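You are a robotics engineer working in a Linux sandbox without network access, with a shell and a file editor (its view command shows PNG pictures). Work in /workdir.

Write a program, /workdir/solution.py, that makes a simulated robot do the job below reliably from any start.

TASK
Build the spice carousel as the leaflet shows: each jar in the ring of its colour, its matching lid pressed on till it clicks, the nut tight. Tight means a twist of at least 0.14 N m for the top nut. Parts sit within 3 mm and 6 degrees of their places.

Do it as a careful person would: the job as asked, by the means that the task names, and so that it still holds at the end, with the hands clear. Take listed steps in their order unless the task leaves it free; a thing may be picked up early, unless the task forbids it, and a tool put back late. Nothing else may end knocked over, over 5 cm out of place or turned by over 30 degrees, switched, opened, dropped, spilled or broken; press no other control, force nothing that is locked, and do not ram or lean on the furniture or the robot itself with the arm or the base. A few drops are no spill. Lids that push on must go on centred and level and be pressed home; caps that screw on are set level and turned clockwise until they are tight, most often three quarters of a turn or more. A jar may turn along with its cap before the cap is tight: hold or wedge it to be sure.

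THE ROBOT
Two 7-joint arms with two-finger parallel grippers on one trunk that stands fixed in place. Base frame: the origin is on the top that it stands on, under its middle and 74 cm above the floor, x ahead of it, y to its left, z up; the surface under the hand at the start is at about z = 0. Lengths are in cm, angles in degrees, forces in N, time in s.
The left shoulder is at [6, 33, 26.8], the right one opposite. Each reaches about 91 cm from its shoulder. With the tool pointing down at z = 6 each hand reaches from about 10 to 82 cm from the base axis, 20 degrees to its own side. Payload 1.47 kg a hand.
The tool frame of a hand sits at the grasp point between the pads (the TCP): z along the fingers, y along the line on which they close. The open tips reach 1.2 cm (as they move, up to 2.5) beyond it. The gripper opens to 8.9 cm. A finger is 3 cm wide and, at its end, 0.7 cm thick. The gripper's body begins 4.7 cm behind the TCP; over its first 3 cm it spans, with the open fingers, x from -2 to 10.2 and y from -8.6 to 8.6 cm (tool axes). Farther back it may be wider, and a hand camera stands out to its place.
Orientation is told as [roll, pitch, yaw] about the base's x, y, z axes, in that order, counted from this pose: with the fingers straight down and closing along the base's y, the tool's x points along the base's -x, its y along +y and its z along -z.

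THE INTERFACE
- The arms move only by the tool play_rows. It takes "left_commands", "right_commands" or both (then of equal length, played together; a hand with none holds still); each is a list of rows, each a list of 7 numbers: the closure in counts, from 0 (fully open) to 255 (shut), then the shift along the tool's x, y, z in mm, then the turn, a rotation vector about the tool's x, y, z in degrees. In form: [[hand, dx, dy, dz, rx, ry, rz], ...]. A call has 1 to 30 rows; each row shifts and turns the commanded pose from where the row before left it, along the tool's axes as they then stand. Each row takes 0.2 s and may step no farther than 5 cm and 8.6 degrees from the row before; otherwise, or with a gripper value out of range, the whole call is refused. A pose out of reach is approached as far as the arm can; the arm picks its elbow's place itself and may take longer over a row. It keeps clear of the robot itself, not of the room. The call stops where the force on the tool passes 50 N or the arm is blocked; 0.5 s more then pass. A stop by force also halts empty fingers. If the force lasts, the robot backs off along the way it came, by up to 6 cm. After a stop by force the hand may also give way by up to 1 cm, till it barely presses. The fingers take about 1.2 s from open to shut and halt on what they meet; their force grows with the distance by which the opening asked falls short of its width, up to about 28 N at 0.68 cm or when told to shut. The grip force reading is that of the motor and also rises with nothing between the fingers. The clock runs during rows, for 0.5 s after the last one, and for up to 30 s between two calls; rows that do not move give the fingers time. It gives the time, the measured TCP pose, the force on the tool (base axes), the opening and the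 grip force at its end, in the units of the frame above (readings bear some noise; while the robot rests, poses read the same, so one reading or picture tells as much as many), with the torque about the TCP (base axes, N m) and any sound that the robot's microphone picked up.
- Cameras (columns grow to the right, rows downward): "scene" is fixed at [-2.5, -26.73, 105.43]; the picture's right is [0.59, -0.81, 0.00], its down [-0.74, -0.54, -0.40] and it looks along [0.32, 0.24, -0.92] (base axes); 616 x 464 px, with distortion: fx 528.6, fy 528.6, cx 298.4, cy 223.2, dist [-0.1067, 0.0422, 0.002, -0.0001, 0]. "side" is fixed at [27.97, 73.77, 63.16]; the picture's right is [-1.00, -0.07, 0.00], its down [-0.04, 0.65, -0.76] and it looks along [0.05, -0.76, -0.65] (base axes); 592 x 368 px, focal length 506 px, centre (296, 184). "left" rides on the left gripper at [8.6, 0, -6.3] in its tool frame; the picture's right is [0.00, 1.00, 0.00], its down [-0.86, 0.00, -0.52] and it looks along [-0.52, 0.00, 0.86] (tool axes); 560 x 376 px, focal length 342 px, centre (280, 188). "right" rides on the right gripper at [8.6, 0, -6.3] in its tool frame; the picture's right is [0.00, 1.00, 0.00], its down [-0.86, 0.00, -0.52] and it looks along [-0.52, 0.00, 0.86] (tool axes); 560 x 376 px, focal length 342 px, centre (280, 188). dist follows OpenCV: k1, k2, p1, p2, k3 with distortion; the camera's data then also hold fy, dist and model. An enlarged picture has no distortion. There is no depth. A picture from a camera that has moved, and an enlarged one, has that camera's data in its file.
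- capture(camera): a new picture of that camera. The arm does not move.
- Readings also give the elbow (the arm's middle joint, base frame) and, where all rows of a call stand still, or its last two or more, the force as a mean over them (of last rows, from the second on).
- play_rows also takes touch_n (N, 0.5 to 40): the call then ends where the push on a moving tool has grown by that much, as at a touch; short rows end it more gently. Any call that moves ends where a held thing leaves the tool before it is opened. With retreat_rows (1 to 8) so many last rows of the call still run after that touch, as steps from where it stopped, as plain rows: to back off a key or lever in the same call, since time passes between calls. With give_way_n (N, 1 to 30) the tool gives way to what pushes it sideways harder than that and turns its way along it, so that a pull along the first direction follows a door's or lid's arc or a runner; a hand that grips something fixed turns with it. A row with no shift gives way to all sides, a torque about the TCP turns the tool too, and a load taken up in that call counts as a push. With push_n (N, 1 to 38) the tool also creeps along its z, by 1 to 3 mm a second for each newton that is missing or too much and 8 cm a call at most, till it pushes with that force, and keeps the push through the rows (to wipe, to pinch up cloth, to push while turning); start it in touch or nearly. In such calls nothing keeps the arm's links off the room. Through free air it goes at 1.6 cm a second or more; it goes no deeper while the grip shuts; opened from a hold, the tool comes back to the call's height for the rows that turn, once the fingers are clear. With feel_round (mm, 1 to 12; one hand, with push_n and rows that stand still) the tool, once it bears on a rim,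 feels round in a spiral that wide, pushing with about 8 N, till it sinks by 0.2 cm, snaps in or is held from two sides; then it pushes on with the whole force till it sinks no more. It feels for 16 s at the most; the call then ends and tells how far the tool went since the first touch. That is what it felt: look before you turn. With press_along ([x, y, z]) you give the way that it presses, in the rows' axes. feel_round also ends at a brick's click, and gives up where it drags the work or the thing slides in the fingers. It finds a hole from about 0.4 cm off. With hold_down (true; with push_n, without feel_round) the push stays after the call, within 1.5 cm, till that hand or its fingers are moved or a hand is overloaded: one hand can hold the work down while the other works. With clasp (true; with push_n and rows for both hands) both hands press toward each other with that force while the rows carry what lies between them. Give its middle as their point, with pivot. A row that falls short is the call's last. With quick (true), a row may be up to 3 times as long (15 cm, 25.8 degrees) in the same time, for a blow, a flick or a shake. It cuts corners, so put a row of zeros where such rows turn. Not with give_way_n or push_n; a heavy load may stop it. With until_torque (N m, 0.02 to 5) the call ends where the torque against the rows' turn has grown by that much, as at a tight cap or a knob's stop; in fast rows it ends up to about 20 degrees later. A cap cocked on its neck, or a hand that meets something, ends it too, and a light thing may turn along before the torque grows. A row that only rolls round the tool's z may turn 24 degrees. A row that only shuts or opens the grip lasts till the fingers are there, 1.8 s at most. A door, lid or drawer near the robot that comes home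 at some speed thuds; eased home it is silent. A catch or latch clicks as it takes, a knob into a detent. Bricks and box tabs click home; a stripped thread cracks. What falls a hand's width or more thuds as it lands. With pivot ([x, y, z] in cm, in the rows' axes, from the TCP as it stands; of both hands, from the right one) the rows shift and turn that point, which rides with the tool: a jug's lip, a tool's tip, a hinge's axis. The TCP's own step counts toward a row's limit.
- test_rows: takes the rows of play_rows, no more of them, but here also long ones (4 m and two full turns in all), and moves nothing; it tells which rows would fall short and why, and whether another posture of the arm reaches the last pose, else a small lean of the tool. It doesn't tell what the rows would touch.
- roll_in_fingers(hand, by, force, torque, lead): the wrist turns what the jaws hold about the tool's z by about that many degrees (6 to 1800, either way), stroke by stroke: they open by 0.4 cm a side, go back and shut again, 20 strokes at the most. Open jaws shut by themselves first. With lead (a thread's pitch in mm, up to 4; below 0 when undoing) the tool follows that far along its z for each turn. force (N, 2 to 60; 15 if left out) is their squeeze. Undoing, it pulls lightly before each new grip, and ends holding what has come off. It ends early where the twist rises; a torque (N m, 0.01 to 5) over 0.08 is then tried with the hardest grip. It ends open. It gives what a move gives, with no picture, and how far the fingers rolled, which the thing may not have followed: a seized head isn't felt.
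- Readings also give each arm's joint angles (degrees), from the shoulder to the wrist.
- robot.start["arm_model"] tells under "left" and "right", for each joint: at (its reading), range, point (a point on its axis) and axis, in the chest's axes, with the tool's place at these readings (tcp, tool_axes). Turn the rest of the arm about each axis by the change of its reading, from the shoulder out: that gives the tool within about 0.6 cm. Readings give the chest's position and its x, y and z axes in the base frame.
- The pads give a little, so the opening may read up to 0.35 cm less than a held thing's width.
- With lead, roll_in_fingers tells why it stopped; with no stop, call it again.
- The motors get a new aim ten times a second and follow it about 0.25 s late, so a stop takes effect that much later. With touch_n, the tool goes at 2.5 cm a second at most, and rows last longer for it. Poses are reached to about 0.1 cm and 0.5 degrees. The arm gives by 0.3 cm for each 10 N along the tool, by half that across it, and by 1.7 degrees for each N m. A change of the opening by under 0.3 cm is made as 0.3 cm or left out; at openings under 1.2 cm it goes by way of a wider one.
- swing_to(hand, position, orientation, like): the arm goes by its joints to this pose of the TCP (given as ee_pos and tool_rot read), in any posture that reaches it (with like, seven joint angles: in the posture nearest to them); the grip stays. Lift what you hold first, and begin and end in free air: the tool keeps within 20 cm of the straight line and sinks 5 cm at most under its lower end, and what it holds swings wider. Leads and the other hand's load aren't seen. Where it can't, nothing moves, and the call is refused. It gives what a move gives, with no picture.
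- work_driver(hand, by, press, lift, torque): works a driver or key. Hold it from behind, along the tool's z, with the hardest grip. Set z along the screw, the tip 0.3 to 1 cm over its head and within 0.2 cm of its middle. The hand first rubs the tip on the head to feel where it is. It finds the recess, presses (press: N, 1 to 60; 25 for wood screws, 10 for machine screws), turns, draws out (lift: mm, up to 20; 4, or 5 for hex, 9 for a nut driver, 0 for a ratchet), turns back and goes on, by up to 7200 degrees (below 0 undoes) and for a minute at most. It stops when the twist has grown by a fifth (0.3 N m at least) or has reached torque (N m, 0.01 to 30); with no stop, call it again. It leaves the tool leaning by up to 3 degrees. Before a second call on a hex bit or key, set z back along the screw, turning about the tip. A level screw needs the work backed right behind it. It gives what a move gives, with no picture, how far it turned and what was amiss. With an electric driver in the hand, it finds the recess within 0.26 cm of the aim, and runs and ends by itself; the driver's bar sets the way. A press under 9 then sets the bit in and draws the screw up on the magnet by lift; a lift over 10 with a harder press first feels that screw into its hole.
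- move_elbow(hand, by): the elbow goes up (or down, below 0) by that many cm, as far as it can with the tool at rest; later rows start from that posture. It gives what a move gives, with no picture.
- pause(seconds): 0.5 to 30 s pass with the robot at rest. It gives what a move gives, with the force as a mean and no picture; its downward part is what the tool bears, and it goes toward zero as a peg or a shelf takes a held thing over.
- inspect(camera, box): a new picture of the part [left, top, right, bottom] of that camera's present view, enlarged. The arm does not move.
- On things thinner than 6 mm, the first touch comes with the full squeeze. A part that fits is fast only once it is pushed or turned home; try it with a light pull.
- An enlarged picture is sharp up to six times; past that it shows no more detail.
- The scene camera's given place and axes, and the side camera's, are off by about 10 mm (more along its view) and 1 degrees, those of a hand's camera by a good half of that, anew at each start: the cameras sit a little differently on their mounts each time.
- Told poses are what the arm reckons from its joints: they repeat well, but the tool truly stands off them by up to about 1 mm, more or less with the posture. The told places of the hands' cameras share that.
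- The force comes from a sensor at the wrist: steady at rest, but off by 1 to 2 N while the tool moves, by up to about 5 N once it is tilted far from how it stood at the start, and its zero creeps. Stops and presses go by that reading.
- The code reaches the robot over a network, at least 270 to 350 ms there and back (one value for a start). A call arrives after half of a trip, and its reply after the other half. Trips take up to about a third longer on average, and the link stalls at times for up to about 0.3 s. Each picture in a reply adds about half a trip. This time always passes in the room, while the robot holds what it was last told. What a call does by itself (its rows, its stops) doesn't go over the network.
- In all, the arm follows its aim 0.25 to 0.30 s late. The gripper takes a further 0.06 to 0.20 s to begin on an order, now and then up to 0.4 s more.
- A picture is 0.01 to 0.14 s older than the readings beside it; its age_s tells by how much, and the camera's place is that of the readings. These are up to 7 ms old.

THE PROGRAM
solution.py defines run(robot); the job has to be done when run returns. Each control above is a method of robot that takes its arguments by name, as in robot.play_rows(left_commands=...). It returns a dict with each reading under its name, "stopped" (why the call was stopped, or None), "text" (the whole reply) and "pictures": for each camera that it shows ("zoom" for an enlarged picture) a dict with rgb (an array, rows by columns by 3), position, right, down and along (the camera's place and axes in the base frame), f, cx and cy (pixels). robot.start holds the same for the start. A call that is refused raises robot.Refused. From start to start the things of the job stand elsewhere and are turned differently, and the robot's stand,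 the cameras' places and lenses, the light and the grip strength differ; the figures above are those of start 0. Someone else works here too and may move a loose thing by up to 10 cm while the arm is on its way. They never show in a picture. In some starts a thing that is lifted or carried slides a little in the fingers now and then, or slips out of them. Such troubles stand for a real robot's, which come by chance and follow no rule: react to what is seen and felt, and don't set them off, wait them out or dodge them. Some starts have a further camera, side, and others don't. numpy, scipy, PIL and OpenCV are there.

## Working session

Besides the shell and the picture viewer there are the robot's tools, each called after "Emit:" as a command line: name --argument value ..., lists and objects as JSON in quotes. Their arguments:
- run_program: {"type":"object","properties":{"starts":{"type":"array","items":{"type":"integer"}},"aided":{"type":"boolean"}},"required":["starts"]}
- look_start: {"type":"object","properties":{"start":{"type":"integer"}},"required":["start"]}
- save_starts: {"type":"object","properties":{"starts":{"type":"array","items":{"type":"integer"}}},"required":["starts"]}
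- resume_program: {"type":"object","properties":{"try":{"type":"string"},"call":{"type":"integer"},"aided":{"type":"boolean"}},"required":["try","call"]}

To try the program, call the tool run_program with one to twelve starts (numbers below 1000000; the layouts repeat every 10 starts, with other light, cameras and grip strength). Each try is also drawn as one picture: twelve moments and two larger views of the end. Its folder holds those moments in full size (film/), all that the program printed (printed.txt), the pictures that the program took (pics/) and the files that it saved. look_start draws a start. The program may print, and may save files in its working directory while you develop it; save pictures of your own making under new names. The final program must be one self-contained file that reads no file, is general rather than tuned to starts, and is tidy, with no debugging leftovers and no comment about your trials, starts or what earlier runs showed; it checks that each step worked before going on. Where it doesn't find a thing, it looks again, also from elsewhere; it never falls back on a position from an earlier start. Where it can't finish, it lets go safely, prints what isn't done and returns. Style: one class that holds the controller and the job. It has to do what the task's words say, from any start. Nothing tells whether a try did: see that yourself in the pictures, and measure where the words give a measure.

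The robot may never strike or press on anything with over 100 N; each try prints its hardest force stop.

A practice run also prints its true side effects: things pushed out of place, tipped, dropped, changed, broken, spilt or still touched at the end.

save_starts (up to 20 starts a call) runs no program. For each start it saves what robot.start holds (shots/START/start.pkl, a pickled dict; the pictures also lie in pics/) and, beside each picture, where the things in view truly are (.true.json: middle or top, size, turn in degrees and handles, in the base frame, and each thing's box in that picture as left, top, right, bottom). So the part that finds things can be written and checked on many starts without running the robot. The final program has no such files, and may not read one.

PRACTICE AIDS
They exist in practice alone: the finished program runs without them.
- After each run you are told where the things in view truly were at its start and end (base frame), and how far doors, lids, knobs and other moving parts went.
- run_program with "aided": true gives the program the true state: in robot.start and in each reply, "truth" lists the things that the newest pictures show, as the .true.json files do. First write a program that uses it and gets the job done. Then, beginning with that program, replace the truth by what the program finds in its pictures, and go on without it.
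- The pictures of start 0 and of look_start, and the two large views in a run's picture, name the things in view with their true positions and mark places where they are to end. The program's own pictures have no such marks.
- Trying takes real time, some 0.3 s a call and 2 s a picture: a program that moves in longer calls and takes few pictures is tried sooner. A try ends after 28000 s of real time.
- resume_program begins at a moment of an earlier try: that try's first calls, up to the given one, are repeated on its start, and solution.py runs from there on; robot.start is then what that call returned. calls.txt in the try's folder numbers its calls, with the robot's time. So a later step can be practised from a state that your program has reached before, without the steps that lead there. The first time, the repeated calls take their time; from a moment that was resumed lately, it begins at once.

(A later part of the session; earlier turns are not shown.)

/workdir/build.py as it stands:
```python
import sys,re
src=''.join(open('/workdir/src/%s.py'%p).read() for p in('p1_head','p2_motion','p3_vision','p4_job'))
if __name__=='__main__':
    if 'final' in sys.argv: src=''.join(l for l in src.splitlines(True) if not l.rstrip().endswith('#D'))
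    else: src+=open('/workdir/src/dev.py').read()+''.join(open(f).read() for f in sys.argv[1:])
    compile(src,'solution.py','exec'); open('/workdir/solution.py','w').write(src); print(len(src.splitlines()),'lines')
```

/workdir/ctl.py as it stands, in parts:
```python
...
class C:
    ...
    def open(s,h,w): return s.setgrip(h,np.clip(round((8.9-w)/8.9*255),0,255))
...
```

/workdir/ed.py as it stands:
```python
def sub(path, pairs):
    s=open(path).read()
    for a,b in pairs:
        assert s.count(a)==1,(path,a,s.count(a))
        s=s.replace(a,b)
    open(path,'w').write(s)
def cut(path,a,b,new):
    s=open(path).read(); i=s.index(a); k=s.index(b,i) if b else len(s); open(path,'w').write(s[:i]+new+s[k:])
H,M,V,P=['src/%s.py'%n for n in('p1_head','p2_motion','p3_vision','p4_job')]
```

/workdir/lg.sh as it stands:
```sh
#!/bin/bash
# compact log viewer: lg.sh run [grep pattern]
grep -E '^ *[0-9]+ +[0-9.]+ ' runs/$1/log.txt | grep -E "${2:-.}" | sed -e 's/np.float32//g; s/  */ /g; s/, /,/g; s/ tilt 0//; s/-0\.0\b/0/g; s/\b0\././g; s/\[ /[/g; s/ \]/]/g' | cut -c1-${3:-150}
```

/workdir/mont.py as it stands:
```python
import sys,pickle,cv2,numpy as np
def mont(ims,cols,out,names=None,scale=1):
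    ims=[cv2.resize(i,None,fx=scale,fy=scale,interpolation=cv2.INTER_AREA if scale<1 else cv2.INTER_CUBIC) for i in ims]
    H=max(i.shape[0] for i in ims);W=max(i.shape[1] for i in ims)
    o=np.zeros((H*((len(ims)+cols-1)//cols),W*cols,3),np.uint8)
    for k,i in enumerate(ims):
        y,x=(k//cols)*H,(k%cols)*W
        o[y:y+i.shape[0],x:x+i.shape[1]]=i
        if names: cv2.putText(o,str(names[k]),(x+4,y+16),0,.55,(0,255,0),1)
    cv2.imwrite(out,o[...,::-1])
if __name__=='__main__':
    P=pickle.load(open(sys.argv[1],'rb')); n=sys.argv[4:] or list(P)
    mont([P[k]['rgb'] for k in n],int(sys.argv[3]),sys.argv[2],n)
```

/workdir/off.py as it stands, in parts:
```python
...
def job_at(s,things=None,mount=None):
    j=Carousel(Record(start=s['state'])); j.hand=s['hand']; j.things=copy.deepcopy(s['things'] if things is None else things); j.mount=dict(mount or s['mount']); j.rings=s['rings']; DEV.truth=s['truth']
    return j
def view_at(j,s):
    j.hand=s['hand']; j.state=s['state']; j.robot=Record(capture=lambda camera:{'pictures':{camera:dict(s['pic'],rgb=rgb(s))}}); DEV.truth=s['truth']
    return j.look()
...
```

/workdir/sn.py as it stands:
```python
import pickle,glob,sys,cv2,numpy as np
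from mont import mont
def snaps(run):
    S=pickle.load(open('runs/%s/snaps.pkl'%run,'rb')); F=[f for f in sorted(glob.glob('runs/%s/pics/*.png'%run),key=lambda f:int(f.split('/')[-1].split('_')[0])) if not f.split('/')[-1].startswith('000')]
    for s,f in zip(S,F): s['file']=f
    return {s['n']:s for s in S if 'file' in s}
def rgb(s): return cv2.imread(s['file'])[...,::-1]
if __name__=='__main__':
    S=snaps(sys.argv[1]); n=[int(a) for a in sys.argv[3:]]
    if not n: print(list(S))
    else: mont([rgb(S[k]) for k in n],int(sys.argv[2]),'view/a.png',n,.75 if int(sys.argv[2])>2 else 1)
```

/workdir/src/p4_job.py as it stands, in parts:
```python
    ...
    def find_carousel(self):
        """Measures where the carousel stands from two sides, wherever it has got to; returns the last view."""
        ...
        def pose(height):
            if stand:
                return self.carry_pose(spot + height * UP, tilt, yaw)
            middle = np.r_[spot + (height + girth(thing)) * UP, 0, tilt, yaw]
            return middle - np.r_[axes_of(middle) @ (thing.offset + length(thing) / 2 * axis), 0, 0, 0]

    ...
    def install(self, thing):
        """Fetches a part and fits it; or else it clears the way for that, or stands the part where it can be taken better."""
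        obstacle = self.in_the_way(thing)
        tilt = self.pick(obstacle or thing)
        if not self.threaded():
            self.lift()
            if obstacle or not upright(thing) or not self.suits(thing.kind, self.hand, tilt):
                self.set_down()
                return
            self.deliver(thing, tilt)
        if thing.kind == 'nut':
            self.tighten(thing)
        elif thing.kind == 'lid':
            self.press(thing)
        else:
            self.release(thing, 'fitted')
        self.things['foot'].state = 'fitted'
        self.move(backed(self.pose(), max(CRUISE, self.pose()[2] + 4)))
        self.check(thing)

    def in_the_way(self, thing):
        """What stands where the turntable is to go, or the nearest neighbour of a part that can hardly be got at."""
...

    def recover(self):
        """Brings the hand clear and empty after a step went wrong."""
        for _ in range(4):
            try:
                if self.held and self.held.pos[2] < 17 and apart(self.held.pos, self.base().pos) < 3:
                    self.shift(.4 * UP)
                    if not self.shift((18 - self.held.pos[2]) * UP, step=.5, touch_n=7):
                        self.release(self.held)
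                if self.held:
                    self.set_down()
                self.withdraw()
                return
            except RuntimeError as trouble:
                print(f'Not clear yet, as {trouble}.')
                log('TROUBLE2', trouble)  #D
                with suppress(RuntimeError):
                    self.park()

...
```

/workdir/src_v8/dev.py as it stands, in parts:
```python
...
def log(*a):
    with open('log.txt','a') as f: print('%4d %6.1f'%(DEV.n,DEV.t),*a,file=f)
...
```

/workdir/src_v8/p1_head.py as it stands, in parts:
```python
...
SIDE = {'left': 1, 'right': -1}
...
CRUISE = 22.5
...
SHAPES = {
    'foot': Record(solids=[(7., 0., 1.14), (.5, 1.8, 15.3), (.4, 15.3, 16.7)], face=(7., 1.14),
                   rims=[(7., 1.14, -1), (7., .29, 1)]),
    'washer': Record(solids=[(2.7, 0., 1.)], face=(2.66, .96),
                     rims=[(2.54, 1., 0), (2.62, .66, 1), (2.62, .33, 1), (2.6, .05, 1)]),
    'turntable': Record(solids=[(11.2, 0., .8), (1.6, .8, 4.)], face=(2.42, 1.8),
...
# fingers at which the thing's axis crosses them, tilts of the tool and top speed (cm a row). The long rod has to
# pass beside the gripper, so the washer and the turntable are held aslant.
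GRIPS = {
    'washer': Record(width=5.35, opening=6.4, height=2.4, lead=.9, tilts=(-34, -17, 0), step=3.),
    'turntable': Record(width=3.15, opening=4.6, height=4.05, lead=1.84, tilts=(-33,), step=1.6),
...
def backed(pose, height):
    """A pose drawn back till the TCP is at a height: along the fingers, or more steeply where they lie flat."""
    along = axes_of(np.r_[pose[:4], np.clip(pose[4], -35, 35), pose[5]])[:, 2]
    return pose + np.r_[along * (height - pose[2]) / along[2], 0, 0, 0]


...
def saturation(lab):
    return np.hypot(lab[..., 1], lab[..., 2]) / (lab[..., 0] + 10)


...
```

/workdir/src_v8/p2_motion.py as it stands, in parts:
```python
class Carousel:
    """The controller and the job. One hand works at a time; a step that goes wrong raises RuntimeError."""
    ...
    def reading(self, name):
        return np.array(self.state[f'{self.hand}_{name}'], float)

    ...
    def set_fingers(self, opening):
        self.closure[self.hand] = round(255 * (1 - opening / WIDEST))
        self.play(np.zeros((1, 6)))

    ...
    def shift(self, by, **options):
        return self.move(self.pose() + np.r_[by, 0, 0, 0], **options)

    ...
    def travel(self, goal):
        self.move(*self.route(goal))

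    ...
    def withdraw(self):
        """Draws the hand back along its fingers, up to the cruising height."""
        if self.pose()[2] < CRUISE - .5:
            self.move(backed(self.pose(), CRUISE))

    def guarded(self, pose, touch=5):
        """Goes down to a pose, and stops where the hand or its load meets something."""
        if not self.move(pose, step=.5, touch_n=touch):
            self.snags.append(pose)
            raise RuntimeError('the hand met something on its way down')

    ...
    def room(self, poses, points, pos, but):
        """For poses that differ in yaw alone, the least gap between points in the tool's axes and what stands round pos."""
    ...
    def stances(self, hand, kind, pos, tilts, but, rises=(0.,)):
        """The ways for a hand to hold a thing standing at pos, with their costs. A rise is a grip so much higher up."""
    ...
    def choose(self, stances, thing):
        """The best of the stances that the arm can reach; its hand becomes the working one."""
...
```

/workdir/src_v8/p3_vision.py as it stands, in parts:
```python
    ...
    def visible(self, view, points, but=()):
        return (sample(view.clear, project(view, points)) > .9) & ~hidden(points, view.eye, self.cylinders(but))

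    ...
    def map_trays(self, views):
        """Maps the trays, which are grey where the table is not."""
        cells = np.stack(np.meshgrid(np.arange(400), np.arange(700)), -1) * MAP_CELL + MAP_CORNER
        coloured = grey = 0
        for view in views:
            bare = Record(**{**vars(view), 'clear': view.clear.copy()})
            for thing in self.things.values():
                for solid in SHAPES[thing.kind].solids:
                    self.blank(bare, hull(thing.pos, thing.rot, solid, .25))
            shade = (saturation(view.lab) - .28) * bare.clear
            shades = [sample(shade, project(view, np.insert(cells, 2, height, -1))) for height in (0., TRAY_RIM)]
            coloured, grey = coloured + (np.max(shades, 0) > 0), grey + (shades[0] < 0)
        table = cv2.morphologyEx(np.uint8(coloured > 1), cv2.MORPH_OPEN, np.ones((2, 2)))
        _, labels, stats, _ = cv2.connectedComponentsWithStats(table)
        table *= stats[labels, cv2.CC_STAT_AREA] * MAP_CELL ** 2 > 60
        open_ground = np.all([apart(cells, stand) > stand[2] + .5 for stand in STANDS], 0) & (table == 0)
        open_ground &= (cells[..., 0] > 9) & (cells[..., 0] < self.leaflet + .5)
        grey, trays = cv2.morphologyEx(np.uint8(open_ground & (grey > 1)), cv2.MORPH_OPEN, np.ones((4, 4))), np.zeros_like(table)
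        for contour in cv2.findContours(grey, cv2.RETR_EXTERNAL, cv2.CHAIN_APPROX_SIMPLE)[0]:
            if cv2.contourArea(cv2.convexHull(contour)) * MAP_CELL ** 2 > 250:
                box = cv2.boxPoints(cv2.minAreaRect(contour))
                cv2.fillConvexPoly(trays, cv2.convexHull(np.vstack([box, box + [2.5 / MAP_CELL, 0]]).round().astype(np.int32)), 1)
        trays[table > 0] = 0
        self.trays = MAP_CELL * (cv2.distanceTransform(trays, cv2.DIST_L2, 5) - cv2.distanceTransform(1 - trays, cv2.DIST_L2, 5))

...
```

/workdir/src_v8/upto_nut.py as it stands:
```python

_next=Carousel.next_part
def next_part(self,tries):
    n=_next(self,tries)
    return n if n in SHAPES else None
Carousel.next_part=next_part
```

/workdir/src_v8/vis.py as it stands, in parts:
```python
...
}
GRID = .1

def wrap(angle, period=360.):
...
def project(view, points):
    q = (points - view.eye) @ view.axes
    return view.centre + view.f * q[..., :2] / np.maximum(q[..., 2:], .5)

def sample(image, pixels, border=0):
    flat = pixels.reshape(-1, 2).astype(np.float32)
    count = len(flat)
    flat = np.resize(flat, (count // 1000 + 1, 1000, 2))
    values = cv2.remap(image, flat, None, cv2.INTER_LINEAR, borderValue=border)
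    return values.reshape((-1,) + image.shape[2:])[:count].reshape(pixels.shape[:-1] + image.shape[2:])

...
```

View /workdir/view/a.png

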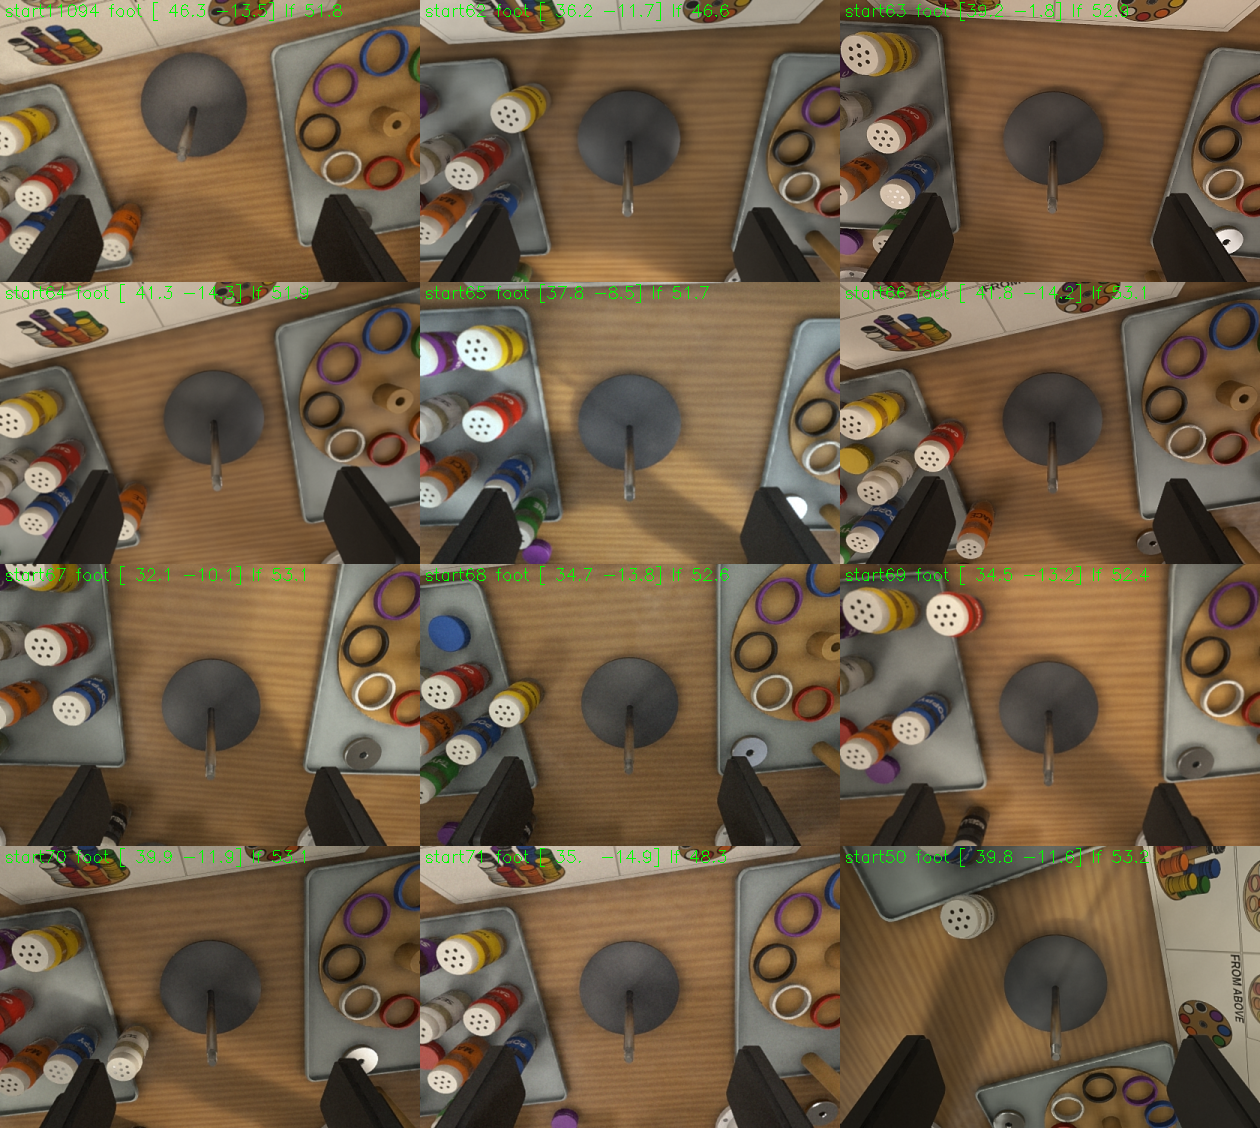

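```bash
cd /workdir && python3 - <<'E'
from off import *
import glob,re
for run in ['033_start11094']+['025_start%d'%k for k in range(62,72)]+['024_start%d'%k for k in range(50,62)]:
    S=snaps(run); L=list(S.values())
    j=job_at(L[16]); foot=j.things['foot']
    views=[view_at(j,s) for s in L[14:16]]
    out=[]
    for dx in (8,9,10,10.5,11,12,13,14,15,16,17,18):
        b=foot.pos+[(dx,y,0.) for y in np.linspace(-3,3,13)]
        sh=np.concatenate([saturation(sample(v.lab,project(v,b)))[j.visible(v,b)] for v in views])
        out.append('%.2f'%np.median(sh) if len(sh) else ' -- ')
    print(run,foot.pos[0].round(1),' '.join(out))
E
```

```text
033_start11094 46.3 0.37 0.17 0.17 0.17 0.17 0.17 0.17 0.17 0.17 0.17 0.17 0.16
025_start62 36.2 0.46 0.46 0.47 0.48 0.48 0.47 0.45 0.11 0.11 0.11 0.11 0.11
025_start63 39.2 0.53 0.54 0.55 0.54 0.55 0.55 0.56 0.55 0.53 0.19 0.19 0.19
025_start64 41.3 0.48 0.48 0.49 0.49 0.49 0.48 0.35 0.15 0.15 0.15 0.15 0.15
025_start65 37.8 0.36 0.36 0.36 0.36 0.37 0.37 0.36 0.37 0.38 0.35 0.30 0.05
025_start66 41.8 0.53 0.53 0.52 0.52 0.52 0.50 0.18 0.17 0.17 0.17 0.17 0.18
025_start67 32.1 0.48 0.48 0.47 0.47 0.47 0.46 0.47 0.47 0.46 0.48 0.48 0.49
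025_start68 34.7 0.44 0.45 0.45 0.46 0.45 0.44 0.43 0.45 0.45 0.46 0.46 0.46
025_start69 34.4 0.53 0.54 0.53 0.54 0.53 0.55 0.55 0.54 0.56 0.54 0.55 0.57
025_start70 39.9 0.46 0.48 0.47 0.48 0.48 0.48 0.47 0.46 0.17 0.15 0.15 0.15
025_start71 35.0 0.43 0.45 0.45 0.45 0.46 0.45 0.45 0.43 0.13 0.13 0.13 0.12
024_start50 39.9 0.45 0.48 0.48 0.48 0.49 0.48 0.47 0.45 0.17 0.16 0.16 0.16
024_start51 34.9 0.53 0.53 0.53 0.53 0.54 0.54 0.54 0.54 0.17 0.17 0.17 0.17
024_start52 36.1 0.50 0.51 0.52 0.52 0.52 0.50 0.49 0.18 0.17 0.17 0.17 0.17
024_start53 39.2 0.46 0.46 0.48 0.47 0.47 0.48 0.49 0.47 0.47 0.15 0.15 0.15
024_start54 41.4 0.43 0.43 0.44 0.43 0.44 0.43 0.37 0.13 0.13 0.12 0.12 0.12
024_start55 37.8 0.42 0.42 0.42 0.42 0.42 0.42 0.41 0.42 0.42 0.41 0.39 0.13
024_start56 41.9 0.50 0.52 0.51 0.51 0.51 0.49 0.20 0.18 0.18 0.18 0.18 0.18
024_start57 32.1 0.47 0.48 0.47 0.46 0.46 0.46 0.46 0.46 0.46 0.47 0.48 0.49
024_start58 34.9 0.53 0.53 0.53 0.54 0.53 0.53 0.53 0.53 0.53 0.54 0.55 0.55
024_start59 34.4 0.43 0.43 0.42 0.42 0.42 0.43 0.42 0.43 0.44 0.43 0.44 0.43
024_start60 39.8 0.51 0.52 0.52 0.53 0.54 0.54 0.54 0.54 0.14 0.11 0.10 0.11
024_start61 29.0 0.52 0.51 0.51 0.49 0.50 0.49 0.48 0.49 0.50 0.50 0.50 0.49
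```

```bash
cd /workdir && python3 - <<'E'
from ed import *
sub(H,[("""# pass beside the gripper, so the washer and the turntable are held aslant.
GRIPS = {
""","""# pass beside the gripper, so the foot, the washer and the turntable are held aslant.
GRIPS = {
    'foot': Record(width=1., opening=4., height=6.9, lead=1.6, tilts=(-33,)),
"""),
("""GRID = .1
""","""PALE = .28  # The trays and the leaflet are less saturated than this, the table more.
GRID = .1
""")])
sub(V,[("(saturation(view.lab) - .28)","(saturation(view.lab) - PALE)")])
sub(P,[("""        obstacle = self.in_the_way(thing)
        tilt = self.pick""","""        obstacle = self.in_the_way(thing)
        if thing.kind == 'turntable' and not obstacle and self.cramped():
            self.make_room()
            return
        tilt = self.pick"""),
("""    def recover(self):
""","""    def cramped(self):
        \"\"\"Whether the leaflet stands so close behind the foot that the turntable would meet it.\"\"\"
        foot = self.things['foot']
        behind = foot.pos + [(10.5, y, 0.) for y in np.linspace(-3, 3, 13)]
        votes = [np.sign(PALE - saturation(sample(view.lab, project(view, behind)))) @ self.visible(view, behind)
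                 for view in foot.views]
        log('  cramped', votes, round(self.leaflet - foot.pos[0], 1))  #D
        return sum(votes) > 0 and self.leaflet < behind[0, 0]

    def make_room(self):
        \"\"\"Slides the foot a little away from the leaflet, by its rod.\"\"\"
        foot, grip = self.things['foot'], GRIPS['foot']
        grasp = self.choose([s for hand in SIDE for s in self.stances(hand, 'foot', foot.pos, grip.tilts, ('foot', 'washer'))], foot).pose
        self.set_fingers(grip.opening)
        self.travel(backed(grasp, CRUISE))
        self.guarded(grasp)
        self.set_fingers(0.)
        log('  rod', self.reading('opening'), self.reading('ft_force'), grasp.round(1))  #D
        self.shift([-4., 0., 0.], step=.2, touch_n=20)
        log('  slid', self.reading('opening'), self.reading('ft_force'), self.pose().round(1))  #D
        self.set_fingers(grip.opening)
        self.withdraw()
        self.find_carousel()

    def recover(self):
""")])
open('src/room.py','w').write('''
_next=Carousel.next_part
def next_part(self,tries):
    n=_next(self,tries)
    return n if n in ('washer','turntable') else None
Carousel.next_part=next_part
_cr=Carousel.cramped
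def cramped(self):
    c=_cr(self); first=not hasattr(self,'asked'); self.asked=True
    return c or first
Carousel.cramped=cramped
''')
E
python3 build.py src/room.py
```

```text
1571 lines
```

Emit:
run_program --starts '[11094,66,67,63]' --aided true

```text
start 11094: the program ran to its end; ended at 252 s after 116 calls; force stops 0; side effects: none; picture: runs/034_start11094/film.png
truly, at the start (base frame, cm): carousel foot middle [41.4, -14.3, 8.4], turned 84.0 degrees; thrust washer middle [23.2, -33.9, 0.9], turned -67.0 degrees; spice turntable middle [40.0, -37.5, 2.4], turned -88.0 degrees; bamboo sleeve middle [16.0, -34.3, 4.2], turned 135.0 degrees; cayenne jar middle [41.4, 7.1, 4.4], turned -90.0 degrees; mace jar middle [31.7, 0.6, 4.0], turned 3.0 degrees; turmeric jar middle [49.0, 7.1, 4.4], turned -90.0 degrees; thyme jar middle [10.8, 4.8, 4.0], turned 125.0 degrees; poppy jar middle [35.4, 11.0, 4.4], turned -173.0 degrees; sumac jar middle [49.0, 14.7, 4.4], turned -90.0 degrees; nigella jar middle [11.0, 12.6, 4.0], turned 39.0 degrees; sesame jar middle [41.4, 14.7, 4.4], turned -90.0 degrees; top nut middle [24.2, -45.5, 2.2], turned -88.0 degrees; red jar lid middle [33.8, 22.3, 1.2], turned -90.0 degrees; orange jar lid middle [49.0, 29.9, 1.2], turned -90.0 degrees; yellow jar lid middle [41.4, 22.3, 1.2], turned -90.0 degrees
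truly, at the end (base frame, cm): carousel foot middle [37.6, -14.5, 8.4], turned 90.0 degrees; thrust washer middle [37.6, -14.6, 2.3], turned -62.0 degrees; spice turntable middle [37.7, -14.5, 4.8], turned -89.0 degrees; bamboo sleeve middle [16.0, -34.3, 4.2], turned 135.0 degrees; cayenne jar middle [41.4, 7.1, 4.4], turned -90.0 degrees; mace jar middle [31.7, 0.6, 4.0], turned 3.0 degrees; turmeric jar middle [49.0, 7.1, 4.4], turned -90.0 degrees; thyme jar middle [10.8, 4.8, 4.0], turned 125.0 degrees; poppy jar middle [35.4, 11.0, 4.4], turned -173.0 degrees; sumac jar middle [49.0, 14.7, 4.4], turned -90.0 degrees; nigella jar middle [11.0, 12.6, 4.0], turned 39.0 degrees; sesame jar middle [41.4, 14.7, 4.4], turned -90.0 degrees; top nut middle [24.2, -45.5, 2.2], turned -88.0 degrees; red jar lid middle [33.8, 22.3, 1.2], turned -90.0 degrees; orange jar lid middle [49.0, 29.9, 1.2], turned -90.0 degrees; yellow jar lid middle [41.4, 22.3, 1.2], turned -90.0 degrees
Not done: sleeve, nut, red jar, orange jar, yellow jar, green jar, blue jar, purple jar, black jar, white jar, red lid, orange lid, yellow lid, green lid, blue lid, purple lid, black lid, white lid.

start 66: the program ran to its end; ended at 233 s after 113 calls; force stops 0; side effects: none; picture: runs/034_start66/film.png
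truly, at the start (base frame, cm): carousel foot middle [41.8, -14.2, 8.4], turned -176.0 degrees; thrust washer middle [16.2, -26.6, 0.5], turned -52.0 degrees; spice turntable middle [41.4, -38.0, 2.4], turned -90.0 degrees; bamboo sleeve middle [15.1, -40.3, 4.2], turned -13.0 degrees; cayenne jar middle [43.0, 0.5, 4.0], turned 72.0 degrees; mace jar middle [28.3, 0.5, 4.0], turned 49.0 degrees; turmeric jar middle [49.0, 7.1, 4.4], turned -90.0 degrees; thyme jar middle [30.0, 21.4, 4.4], turned 83.0 degrees; poppy jar middle [32.8, 14.5, 4.4], turned 51.0 degrees; sumac jar middle [49.0, 14.7, 4.4], turned -90.0 degrees; nigella jar middle [15.7, 8.1, 4.0], turned -29.0 degrees; sesame jar middle [40.0, 9.1, 4.4], turned 101.0 degrees; top nut middle [25.4, -45.5, 2.2], turned -90.0 degrees; red jar lid middle [37.0, 23.1, 1.2], turned 1.0 degrees; orange jar lid middle [49.0, 29.9, 1.2], turned -90.0 degrees; yellow jar lid middle [42.2, 15.7, 1.2], turned -86.0 degrees
truly, at the end (base frame, cm): carousel foot middle [38.2, -14.4, 8.4], turned -174.0 degrees; thrust washer middle [38.2, -14.4, 2.3], turned -46.0 degrees; spice turntable middle [38.3, -14.4, 4.8], turned -90.0 degrees; bamboo sleeve middle [15.1, -40.3, 4.2], turned -13.0 degrees; cayenne jar middle [43.0, 0.5, 4.0], turned 72.0 degrees; mace jar middle [28.3, 0.5, 4.0], turned 49.0 degrees; turmeric jar middle [49.0, 7.1, 4.4], turned -90.0 degrees; thyme jar middle [30.0, 21.4, 4.4], turned 83.0 degrees; poppy jar middle [32.8, 14.5, 4.4], turned 51.0 degrees; sumac jar middle [49.0, 14.7, 4.4], turned -90.0 degrees; nigella jar middle [15.7, 8.1, 4.0], turned -29.0 degrees; sesame jar middle [40.0, 9.1, 4.4], turned 101.0 degrees; top nut middle [25.4, -45.5, 2.2], turned -90.0 degrees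; red jar lid middle [37.0, 23.1, 1.2], turned 1.0 degrees; orange jar lid middle [49.0, 29.9, 1.2], turned -90.0 degrees; yellow jar lid middle [42.2, 15.7, 1.2], turned -86.0 degrees
Not done: sleeve, nut, red jar, orange jar, yellow jar, green jar, blue jar, purple jar, black jar, white jar, red lid, orange lid, yellow lid, green lid, blue lid, purple lid, black lid, white lid.

start 67: the program ran to its end; ended at 282 s after 132 calls; force stops 0; side effects: none; picture: runs/034_start67/film.png
truly, at the start (base frame, cm): carousel foot middle [32.2, -10.3, 8.4], turned 124.0 degrees; thrust washer middle [25.2, -33.5, 0.9], turned 77.0 degrees; spice turntable middle [41.4, -38.0, 2.4], turned -90.0 degrees; bamboo sleeve middle [14.7, -28.1, 4.2], turned 140.0 degrees; cayenne jar middle [41.4, 7.1, 4.4], turned -90.0 degrees; mace jar middle [33.8, 14.7, 4.4], turned -90.0 degrees; turmeric jar middle [49.0, 7.1, 4.4], turned -90.0 degrees; thyme jar middle [25.9, 22.3, 4.4], turned 47.0 degrees; poppy jar middle [34.5, 5.6, 4.4], turned -152.0 degrees; sumac jar middle [49.0, 14.7, 4.4], turned -90.0 degrees; nigella jar middle [12.1, 5.3, 4.0], turned 57.0 degrees; sesame jar middle [41.4, 14.7, 4.4], turned -90.0 degrees; top nut middle [25.4, -45.5, 2.2], turned -90.0 degrees; red jar lid middle [33.8, 22.3, 1.2], turned -90.0 degrees; orange jar lid middle [49.0, 29.9, 1.2], turned -90.0 degrees; yellow jar lid middle [41.4, 22.3, 1.2], turned -90.0 degrees
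truly, at the end (base frame, cm): carousel foot middle [28.7, -10.2, 8.4], turned 124.0 degrees; thrust washer middle [28.6, -10.2, 2.3], turned 72.0 degrees; spice turntable middle [28.7, -10.2, 4.8], turned -99.0 degrees; bamboo sleeve middle [14.7, -28.1, 4.2], turned 140.0 degrees; cayenne jar middle [41.4, 7.1, 4.4], turned -90.0 degrees; mace jar middle [33.8, 14.7, 4.4], turned -90.0 degrees; turmeric jar middle [49.0, 7.1, 4.4], turned -90.0 degrees; thyme jar middle [25.9, 22.3, 4.4], turned 47.0 degrees; poppy jar middle [34.5, 5.6, 4.4], turned -152.0 degrees; sumac jar middle [49.0, 14.7, 4.4], turned -90.0 degrees; nigella jar middle [12.1, 5.3, 4.0], turned 57.0 degrees; sesame jar middle [41.4, 14.7, 4.4], turned -90.0 degrees; top nut middle [25.4, -45.5, 2.2], turned -90.0 degrees; red jar lid middle [33.8, 22.3, 1.2], turned -90.0 degrees; orange jar lid middle [49.0, 29.9, 1.2], turned -90.0 degrees; yellow jar lid middle [41.4, 22.3, 1.2], turned -90.0 degrees
Not done: sleeve, nut, red jar, orange jar, yellow jar, green jar, blue jar, purple jar, black jar, white jar, red lid, orange lid, yellow lid, green lid, blue lid, purple lid, black lid, white lid.

start 63: the program ran to its end; ended at 289 s after 137 calls; force stops 0; side effects: none; picture: runs/034_start63/film.png
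truly, at the start (base frame, cm): carousel foot middle [39.1, -1.8, 8.4], turned -59.0 degrees; thrust washer middle [23.4, -30.8, 0.9], turned -164.0 degrees; spice turntable middle [40.0, -32.8, 2.4], turned -92.0 degrees; bamboo sleeve middle [13.8, -21.0, 4.2], turned -137.0 degrees; cayenne jar middle [41.4, 17.1, 4.4], turned -90.0 degrees; mace jar middle [33.8, 24.7, 4.4], turned -90.0 degrees; turmeric jar middle [50.1, 17.8, 4.4], turned 171.0 degrees; thyme jar middle [25.9, 19.6, 4.4], turned 120.0 degrees; poppy jar middle [33.8, 17.1, 4.4], turned -90.0 degrees; sumac jar middle [49.0, 24.7, 4.4], turned -90.0 degrees; nigella jar middle [16.0, 17.9, 4.0], turned 111.0 degrees; sesame jar middle [42.8, 25.2, 4.4], turned -75.0 degrees; top nut middle [23.7, -39.6, 2.2], turned -92.0 degrees; red jar lid middle [33.8, 32.3, 1.2], turned -90.0 degrees; orange jar lid middle [49.0, 39.9, 1.2], turned -90.0 degrees; yellow jar lid middle [41.4, 32.3, 1.2], turned -90.0 degrees
truly, at the end (base frame, cm): carousel foot middle [35.6, -2.0, 8.4], turned -57.0 degrees; thrust washer middle [35.6, -2.0, 2.3], turned -177.0 degrees; spice turntable middle [35.7, -2.0, 4.8], turned -111.0 degrees; bamboo sleeve middle [13.8, -21.0, 4.2], turned -137.0 degrees; cayenne jar middle [41.4, 17.1, 4.4], turned -90.0 degrees; mace jar middle [33.8, 24.7, 4.4], turned -90.0 degrees; turmeric jar middle [50.1, 17.8, 4.4], turned 171.0 degrees; thyme jar middle [25.9, 19.6, 4.4], turned 120.0 degrees; poppy jar middle [33.8, 17.1, 4.4], turned -90.0 degrees; sumac jar middle [49.0, 24.7, 4.4], turned -90.0 degrees; nigella jar middle [16.0, 17.9, 4.0], turned 111.0 degrees; sesame jar middle [42.8, 25.2, 4.4], turned -75.0 degrees; top nut middle [23.7, -39.6, 2.2],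 turned -92.0 degrees; red jar lid middle [33.8, 32.3, 1.2], turned -90.0 degrees; orange jar lid middle [49.0, 39.9, 1.2], turned -90.0 degrees; yellow jar lid middle [41.4, 32.3, 1.2], turned -90.0 degrees
Not done: sleeve, nut, red jar, orange jar, yellow jar, green jar, blue jar, purple jar, black jar, white jar, red lid, orange lid, yellow lid, green lid, blue lid, purple lid, black lid, white lid.
```

```bash
cd /workdir && cp final_a.py solution.py; for s in 11094 66 67 63; do echo == $s; ./lg.sh 034_start$s 'cramped|rod|slid|TROUBLE|WATCH|lower|feel|>>' 150; done
```

```text
== 11094
 61 124.4 lower True [41.38 -14.42 15.13] [1.1 1.1 -.4]
 62 137.2 feel [41.38 -14.4 7.26]
 63 139.3 lower True [41.39 -14.41 5.29] [1.3 2. -.2]
 64 141.4 lower True [41.36 -14.43 3.36] [2.4 3.4 .8]
 74 153.0 cramped [(-13.0),(-13.0)] 10.6
 80 169.1 rod 1.01 [2. 3.4 -.2] [42. -14.9 6.9 . -33. -212.3]
 81 174.2 slid 1.01 [5.1 -1.2 -.3] [38.2 -14.9 6.9 -.1 -32.6 -212.5]
 90 187.7 cramped [(-13.0),(-13.0)] 14.3
 108 227.2 lower True [37.49 -14.74 14.42] [-2.2 -.9 .7]
 109 240.0 feel [37.48 -14.71 6.49]
 110 241.4 lower True [37.5 -14.74 6.33] [-3.4 -1. 1.]
 111 244.0 lower True [37.51 -14.73 2.95] [-3.3 -1.5 1.3]
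== 66
 59 112.0 lower True [41.87 -14.17 14.7] [1.7 1. -.2]
 60 124.9 feel [41.88 -14.2 6.79]
 61 126.5 lower True [41.88 -14.19 6.09] [2.2 .8 .2]
 62 128.6 lower True [41.85 -14.2 3.94] [1.2 .8 .3]
 72 141.2 cramped [(-13.0),(-13.0)] 11.3
 78 157.1 rod .99 [.4 .8 -.1] [42.5 -14.6 6.9 . -33. -207.2]
 79 162.2 slid .97 [5.8 .3 -.1] [38.9 -14.8 6.7 -.4 -32.6 -207.3]
 88 175.7 cramped [(-13.0),(-13.0)] 14.9
 106 217.2 lower False [38.21 -14.51 13.87] [.1 .6 .]
 107 221.2 lower True [38.12 -14.47 6.98] [-.1 -.2 -.5]
 108 224.2 lower True [38.16 -14.48 3.01] [.3 .2 -.2]
== 67
 77 155.2 lower False [31.98 -10.11 13.84] [. .4 .]
 78 161.4 lower True [32.01 -10.1 1.77] [. . .9]
 88 174.4 cramped [(-13.0),(-13.0)] 20.9
 94 190.5 rod .97 [-.4 -3.6 .7] [33. -10.1 6.8 . -33. -178.8]
 95 195.6 slid .97 [4.9 .8 -.1] [29.2 -10.2 6.8 .1 -32.9 -179.2]
 104 209.1 cramped [(-13.0),(-13.0)] 24.4
 123 252.0 lower True [28.58 -9.99 16.52] [-.3 .1 -.1]
 124 265.3 >> ['the right tool went since the first touch: [-.09,-.08,-4.91]']
 124 265.3 feel [28.45 -10.12 8.52]
 125 268.9 lower True [28.48 -10.16 2.8] [-.2 .7 .1]
== 63
 81 159.5 lower True [39.12 -1.9 14.79] [2.6 -.2 -.6]
 82 172.3 feel [39.12 -1.88 6.86]
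 83 174.3 lower True [39.14 -1.87 4.98] [3.3 .4 .6]
 84 176.8 lower True [39.13 -1.87 1.94] [2.8 -.6 1.2]
 94 190.0 cramped [(-13.0),(-13.0)] 13.7
 100 205.8 rod .99 [-.4 -.4 .6] [40. -2.1 7. . -33. -196.8]
 101 210.8 slid .99 [6.3 -.2 .2] [36.3 -2.2 6.8 .2 -32.8 -197.2]
 110 224.6 cramped [(-13.0),(-13.0)] 17.2
 129 262.9 lower True [35.69 -2. 16.65] [-.1 .4 .]
 130 275.8 feel [35.62 -2.05 8.67]
 131 277.7 lower True [35.63 -2.07 6.81] [-1.7 -1.8 .1]
 132 280.6 lower True [35.62 -2.06 2.98] [-1.8 -2.3 .6]
```

```bash
cd /workdir && cat > src/room.py <<'E'

_next=Carousel.next_part
def next_part(self,tries):
    n=_next(self,tries)
    return n if n in SHAPES else None
Carousel.next_part=next_part
_cr=Carousel.cramped
_sh=Carousel.shift
def cramped(self):
    if not hasattr(self,'asked'):
        self.asked=True; far=5.3 if self.things['foot'].pos[0]>40 else 6.7
        self.shift=lambda by,**o: _sh(self,[far,0,0] if by[0]==-4 else by,**o)
        self.make_room(); del self.shift; log('TEST pushed',self.things['foot'].pos)
    return _cr(self)
Carousel.cramped=cramped
E
python3 build.py src/room.py
```

```text
1575 lines
```

Emit:
run_program --starts '[64,62,66]' --aided true

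```text
start 64: the program ran to its end; ended at 574 s after 200 calls; force stops 0; side effects: none; picture: runs/035_start64/film.png
truly, at the start (base frame, cm): carousel foot middle [41.4, -14.3, 8.4], turned 84.0 degrees; thrust washer middle [23.2, -33.9, 0.9], turned -67.0 degrees; spice turntable middle [40.0, -37.5, 2.4], turned -88.0 degrees; bamboo sleeve middle [16.0, -34.3, 4.2], turned 135.0 degrees; cayenne jar middle [41.4, 7.1, 4.4], turned -90.0 degrees; mace jar middle [31.7, 0.6, 4.0], turned 3.0 degrees; turmeric jar middle [49.0, 7.1, 4.4], turned -90.0 degrees; thyme jar middle [10.8, 4.8, 4.0], turned 125.0 degrees; poppy jar middle [35.4, 11.0, 4.4], turned -173.0 degrees; sumac jar middle [49.0, 14.7, 4.4], turned -90.0 degrees; nigella jar middle [11.0, 12.6, 4.0], turned 39.0 degrees; sesame jar middle [41.4, 14.7, 4.4], turned -90.0 degrees; top nut middle [24.2, -45.5, 2.2], turned -88.0 degrees; red jar lid middle [33.8, 22.3, 1.2], turned -90.0 degrees; orange jar lid middle [49.0, 29.9, 1.2], turned -90.0 degrees; yellow jar lid middle [41.4, 22.3, 1.2], turned -90.0 degrees
truly, at the end (base frame, cm): carousel foot middle [42.2, -14.4, 8.4], turned 88.0 degrees; thrust washer middle [42.1, -14.5, 2.3], turned -37.0 degrees; spice turntable middle [42.2, -14.4, 4.8], turned -94.0 degrees; bamboo sleeve middle [42.2, -14.5, 11.0], turned 134.0 degrees; cayenne jar middle [41.4, 7.1, 4.4], turned -90.0 degrees; mace jar middle [31.7, 0.6, 4.0], turned 3.0 degrees; turmeric jar middle [49.0, 7.1, 4.4], turned -90.0 degrees; thyme jar middle [10.8, 4.8, 4.0], turned 125.0 degrees; poppy jar middle [35.4, 11.0, 4.4], turned -173.0 degrees; sumac jar middle [49.0, 14.7, 4.4], turned -90.0 degrees; nigella jar middle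 [11.0, 12.6, 4.0], turned 39.0 degrees; sesame jar middle [41.4, 14.7, 4.4], turned -90.0 degrees; top nut middle [42.2, -14.4, 17.1], turned -81.0 degrees; red jar lid middle [33.8, 22.3, 1.2], turned -90.0 degrees; orange jar lid middle [49.0, 29.9, 1.2], turned -90.0 degrees; yellow jar lid middle [41.4, 22.3, 1.2], turned -90.0 degrees
Not done: red jar, orange jar, yellow jar, green jar, blue jar, purple jar, black jar, white jar, red lid, orange lid, yellow lid, green lid, blue lid, purple lid, black lid, white lid.

start 62: the program ran to its end; ended at 576 s after 197 calls; force stops 0; side effects: none; picture: runs/035_start62/film.png
truly, at the start (base frame, cm): carousel foot middle [36.2, -11.8, 8.4], turned 98.0 degrees; thrust washer middle [18.3, -32.5, 0.9], turned -96.0 degrees; spice turntable middle [32.9, -42.3, 2.4], turned -96.0 degrees; bamboo sleeve middle [17.0, -40.6, 4.6], turned -96.0 degrees; cayenne jar middle [36.4, 7.1, 4.4], turned -90.0 degrees; mace jar middle [28.8, 14.7, 4.4], turned -90.0 degrees; turmeric jar middle [42.8, 0.3, 4.0], turned 64.0 degrees; thyme jar middle [12.8, 9.2, 4.0], turned 36.0 degrees; poppy jar middle [28.8, 7.1, 4.4], turned -90.0 degrees; sumac jar middle [44.0, 14.7, 4.4], turned -90.0 degrees; nigella jar middle [21.4, 10.6, 4.4], turned -19.0 degrees; sesame jar middle [37.1, 13.6, 4.4], turned 125.0 degrees; top nut middle [16.2, -48.0, 2.2], turned -96.0 degrees; red jar lid middle [28.8, 22.3, 1.2], turned -90.0 degrees; orange jar lid middle [44.0, 29.9, 1.2], turned -90.0 degrees; yellow jar lid middle [35.3, 22.9, 1.2], turned -157.0 degrees
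truly, at the end (base frame, cm): carousel foot middle [38.6, -12.0, 8.4], turned 93.0 degrees; thrust washer middle [38.6, -11.9, 2.3], turned -82.0 degrees; spice turntable middle [38.6, -12.0, 4.8], turned -25.0 degrees; bamboo sleeve middle [38.7, -12.0, 11.0], turned -96.0 degrees; cayenne jar middle [36.4, 7.1, 4.4], turned -90.0 degrees; mace jar middle [28.8, 14.7, 4.4], turned -90.0 degrees; turmeric jar middle [16.2, -9.9, 4.0], turned 63.0 degrees; thyme jar middle [12.8, 9.2, 4.0], turned 36.0 degrees; poppy jar middle [28.8, 7.1, 4.4], turned -90.0 degrees; sumac jar middle [44.0, 14.7, 4.4], turned -90.0 degrees; nigella jar middle [21.4, 10.6, 4.4], turned -19.0 degrees; sesame jar middle [37.1, 13.6, 4.4], turned 125.0 degrees; top nut middle [38.6, -12.0, 17.1], turned -96.0 degrees; red jar lid middle [28.8, 22.3, 1.2], turned -90.0 degrees; orange jar lid middle [44.0, 29.9, 1.2], turned -90.0 degrees; yellow jar lid middle [35.3, 22.9, 1.2], turned -157.0 degrees
Not done: red jar, orange jar, yellow jar, green jar, blue jar, purple jar, black jar, white jar, red lid, orange lid, yellow lid, green lid, blue lid, purple lid, black lid, white lid.

start 66: the program ran to its end; ended at 557 s after 179 calls; force stops 0; side effects: none; picture: runs/035_start66/film.png
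truly, at the start (base frame, cm): carousel foot middle [41.8, -14.2, 8.4], turned -176.0 degrees; thrust washer middle [16.2, -26.6, 0.5], turned -52.0 degrees; spice turntable middle [41.4, -38.0, 2.4], turned -90.0 degrees; bamboo sleeve middle [15.1, -40.3, 4.2], turned -13.0 degrees; cayenne jar middle [43.0, 0.5, 4.0], turned 72.0 degrees; mace jar middle [28.3, 0.5, 4.0], turned 49.0 degrees; turmeric jar middle [49.0, 7.1, 4.4], turned -90.0 degrees; thyme jar middle [30.0, 21.4, 4.4], turned 83.0 degrees; poppy jar middle [32.8, 14.5, 4.4], turned 51.0 degrees; sumac jar middle [49.0, 14.7, 4.4], turned -90.0 degrees; nigella jar middle [15.7, 8.1, 4.0], turned -29.0 degrees; sesame jar middle [40.0, 9.1, 4.4], turned 101.0 degrees; top nut middle [25.4, -45.5, 2.2], turned -90.0 degrees; red jar lid middle [37.0, 23.1, 1.2], turned 1.0 degrees; orange jar lid middle [49.0, 29.9, 1.2], turned -90.0 degrees; yellow jar lid middle [42.2, 15.7, 1.2], turned -86.0 degrees
truly, at the end (base frame, cm): carousel foot middle [42.5, -14.1, 8.4], turned 178.0 degrees; thrust washer middle [42.5, -14.2, 2.3], turned -58.0 degrees; spice turntable middle [42.6, -14.1, 4.8], turned -93.0 degrees; bamboo sleeve middle [42.5, -14.2, 11.0], turned -15.0 degrees; cayenne jar middle [43.0, 0.5, 4.0], turned 72.0 degrees; mace jar middle [28.3, 0.5, 4.0], turned 49.0 degrees; turmeric jar middle [49.0, 7.1, 4.4], turned -90.0 degrees; thyme jar middle [30.0, 21.4, 4.4], turned 83.0 degrees; poppy jar middle [32.8, 14.5, 4.4], turned 51.0 degrees; sumac jar middle [49.0, 14.7, 4.4], turned -90.0 degrees; nigella jar middle [15.7, 8.1, 4.0], turned -29.0 degrees; sesame jar middle [40.0, 9.1, 4.4], turned 101.0 degrees; top nut middle [42.5, -14.1, 17.1], turned -88.0 degrees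; red jar lid middle [37.0, 23.1, 1.2], turned 1.0 degrees; orange jar lid middle [49.0, 29.9, 1.2], turned -90.0 degrees; yellow jar lid middle [42.2, 15.7, 1.2], turned -86.0 degrees
Not done: red jar, orange jar, yellow jar, green jar, blue jar, purple jar, black jar, white jar, red lid, orange lid, yellow lid, green lid, blue lid, purple lid, black lid, white lid.
```

```bash
cd /workdir && cp final_a.py solution.py; for s in 64 62 66; do echo == $s; ./lg.sh 035_start$s 'cramped|rod|slid|TROUBLE|WATCH|TEST|PICK| nut [0-9]|>>' 150; done
```

```text
== 64
 42 84.0 PICK washer right washer None -17 -178 rise .0 cost 5.1 [22.98 -33.89 .34]
 62 127.2 PICK washer right washer None -34 -182 rise .0 cost 1.1 [17.6 -4.07 .]
 99 210.1 rod .99 [1.4 2.2 .1] [42. -14.8 6.9 . -33. -212.1]
 100 216.3 slid .96 [-8.8 -1.8 .8] [46.8 -15.1 6.7 .5 -33. -212.3]
 109 230.1 TEST pushed [45.65 -14.5 .08]
 109 230.1 cramped [(13.0),(13.0)] 6.2
 115 247.4 rod .99 [2.3 -.6 .1] [46. -13.7 7. . -33. -110.]
 116 252.4 slid .99 [9.7 -.3 .2] [42.4 -13.7 6.8 .5 -32.8 -110.2]
 125 264.4 cramped [(-13.0),(-13.0)] 9.8
 126 264.4 PICK turntable right turntable None -33 -213 rise .0 cost 1.1 [39.87 -37.57 .38]
 149 322.4 PICK sleeve right sleeve None -33 -187 rise .0 cost 1.2 [15.72 -34.23 .01]
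 172 364.4 PICK nut right nut None 0 -180 rise .0 cost .4 [24. -45.49 .4]
 182 384.3 BRING nut 0 -178 [42.03 -14.46 16.15]
 191 402.5 >> ['the right tool went since the first touch: [-.08,-.11,-.53]','stopped in row 3 (right hand): it sank and bears again,or is held from t
 193 448.3 >> ['fingers rolled: 720.0','strokes: 5']
 194 510.4 >> ['fingers rolled: 720.0','strokes: 6']
 195 564.9 >> ['fingers rolled: 660.0','strokes: 6','stopped: the twist at the wrist rose to the torque asked for']
 195 564.9 nut 2100.0 [42.18 -14.36 19.04 -1.7 -1.1 -285.8]
== 62
 40 74.5 PICK washer right washer None -34 -162 rise .0 cost 3.1 [18.39 -32.46 .39]
 71 133.0 PICK yellow jar right jar None 0 -138 rise .0 cost .1 [42.68 .18 .08]
 94 189.1 rod .99 [.1 .1 .] [36.9 -11.1 6.9 . -33. -139.8]
 96 197.8 slid .99 [-8.4 -.5 -.3] [43.2 -11.1 6.6 -.4 -33.1 -139.7]
 105 210.9 TEST pushed [42.16 -11.89 -.01]
 105 210.9 cramped [(13.0),(13.0)] 4.5
 111 228.3 rod .99 [-1.1 .3 -.2] [42.5 -11.1 6.9 . -33. -109.7]
 112 233.5 slid .99 [7.2 .3 -.5] [38.9 -11. 6.9 .3 -32.7 -109.8]
 121 246.0 cramped [(-13.0),(-13.0)] 7.9
 125 253.8 PICK turntable right turntable None -33 -199 rise .0 cost 1.1 [33.03 -42.19 .37]
 144 306.1 >> ['the right tool went since the first touch: [-.12,-.08,-5.18]']
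 149 313.0 PICK sleeve right sleeve None -20 -214 rise .0 cost 1.0 [17.14 -40.55 .39]
 172 358.1 PICK nut right nut None 0 -205 rise .0 cost 3.5 [16.39 -48.01 .4]
 182 380.1 BRING nut 0 -207 [38.54 -11.77 16.15]
 190 449.0 >> ['fingers rolled: 720.0','strokes: 6']
 191 504.7 >> ['fingers rolled: 720.0','strokes: 6']
 192 568.5 >> ['fingers rolled: 680.0','strokes: 7','stopped: the twist at the wrist rose to the torque asked for']
 192 568.5 nut 2120.0 [38.59 -11.89 18.8 .6 -.3 -141.]
== 66
 40 74.0 PICK washer right washer None -34 -147 rise .0 cost 1.2 [16.05 -26.59 .01]
 78 158.3 rod .99 [-.9 -1.4 .4] [42.5 -14.6 6.9 . -33. -207.2]
 79 164.6 slid .97 [-9.6 .5 -.1] [47.4 -14.4 6.7 -.1 -33. -207.]
 88 178.2 TEST pushed [46.37 -13.85 .02]
 88 178.2 cramped [(13.0),(13.0)] 6.7
 94 195.6 rod .99 [.3 .4 -.3] [46.5 -13. 6.9 . -33. -99.6]
 95 200.7 slid .99 [7.7 .4 -.2] [42.8 -13.1 6.9 -.1 -32.8 -99.8]
 104 212.8 cramped [(-13.0),(-13.0)] 10.5
 105 212.8 PICK turntable right turntable None -33 -213 rise .0 cost 1.1 [41.36 -38.01 .35]
 128 272.9 PICK sleeve right sleeve None -20 -219 rise .0 cost 1.1 [14.96 -40.24 .03]
 151 316.9 PICK nut right nut None 0 -178 rise .0 cost .3 [25.31 -45.49 .4]
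 161 338.4 BRING nut 0 -178 [42.63 -13.95 16.15]
 170 373.2 >> ['the right tool went since the first touch: [-.06,.16,-.39]']
 172 429.3 >> ['fingers rolled: 720.0','strokes: 6']
 173 485.7 >> ['fingers rolled: 720.0','strokes: 6']
 174 549.9 >> ['fingers rolled: 710.0','strokes: 7','stopped: the twist at the wrist rose to the torque asked for']
 174 549.9 nut 2150.0 [42.66 -14.12 18.49 1.1 .4 -174.3]
```

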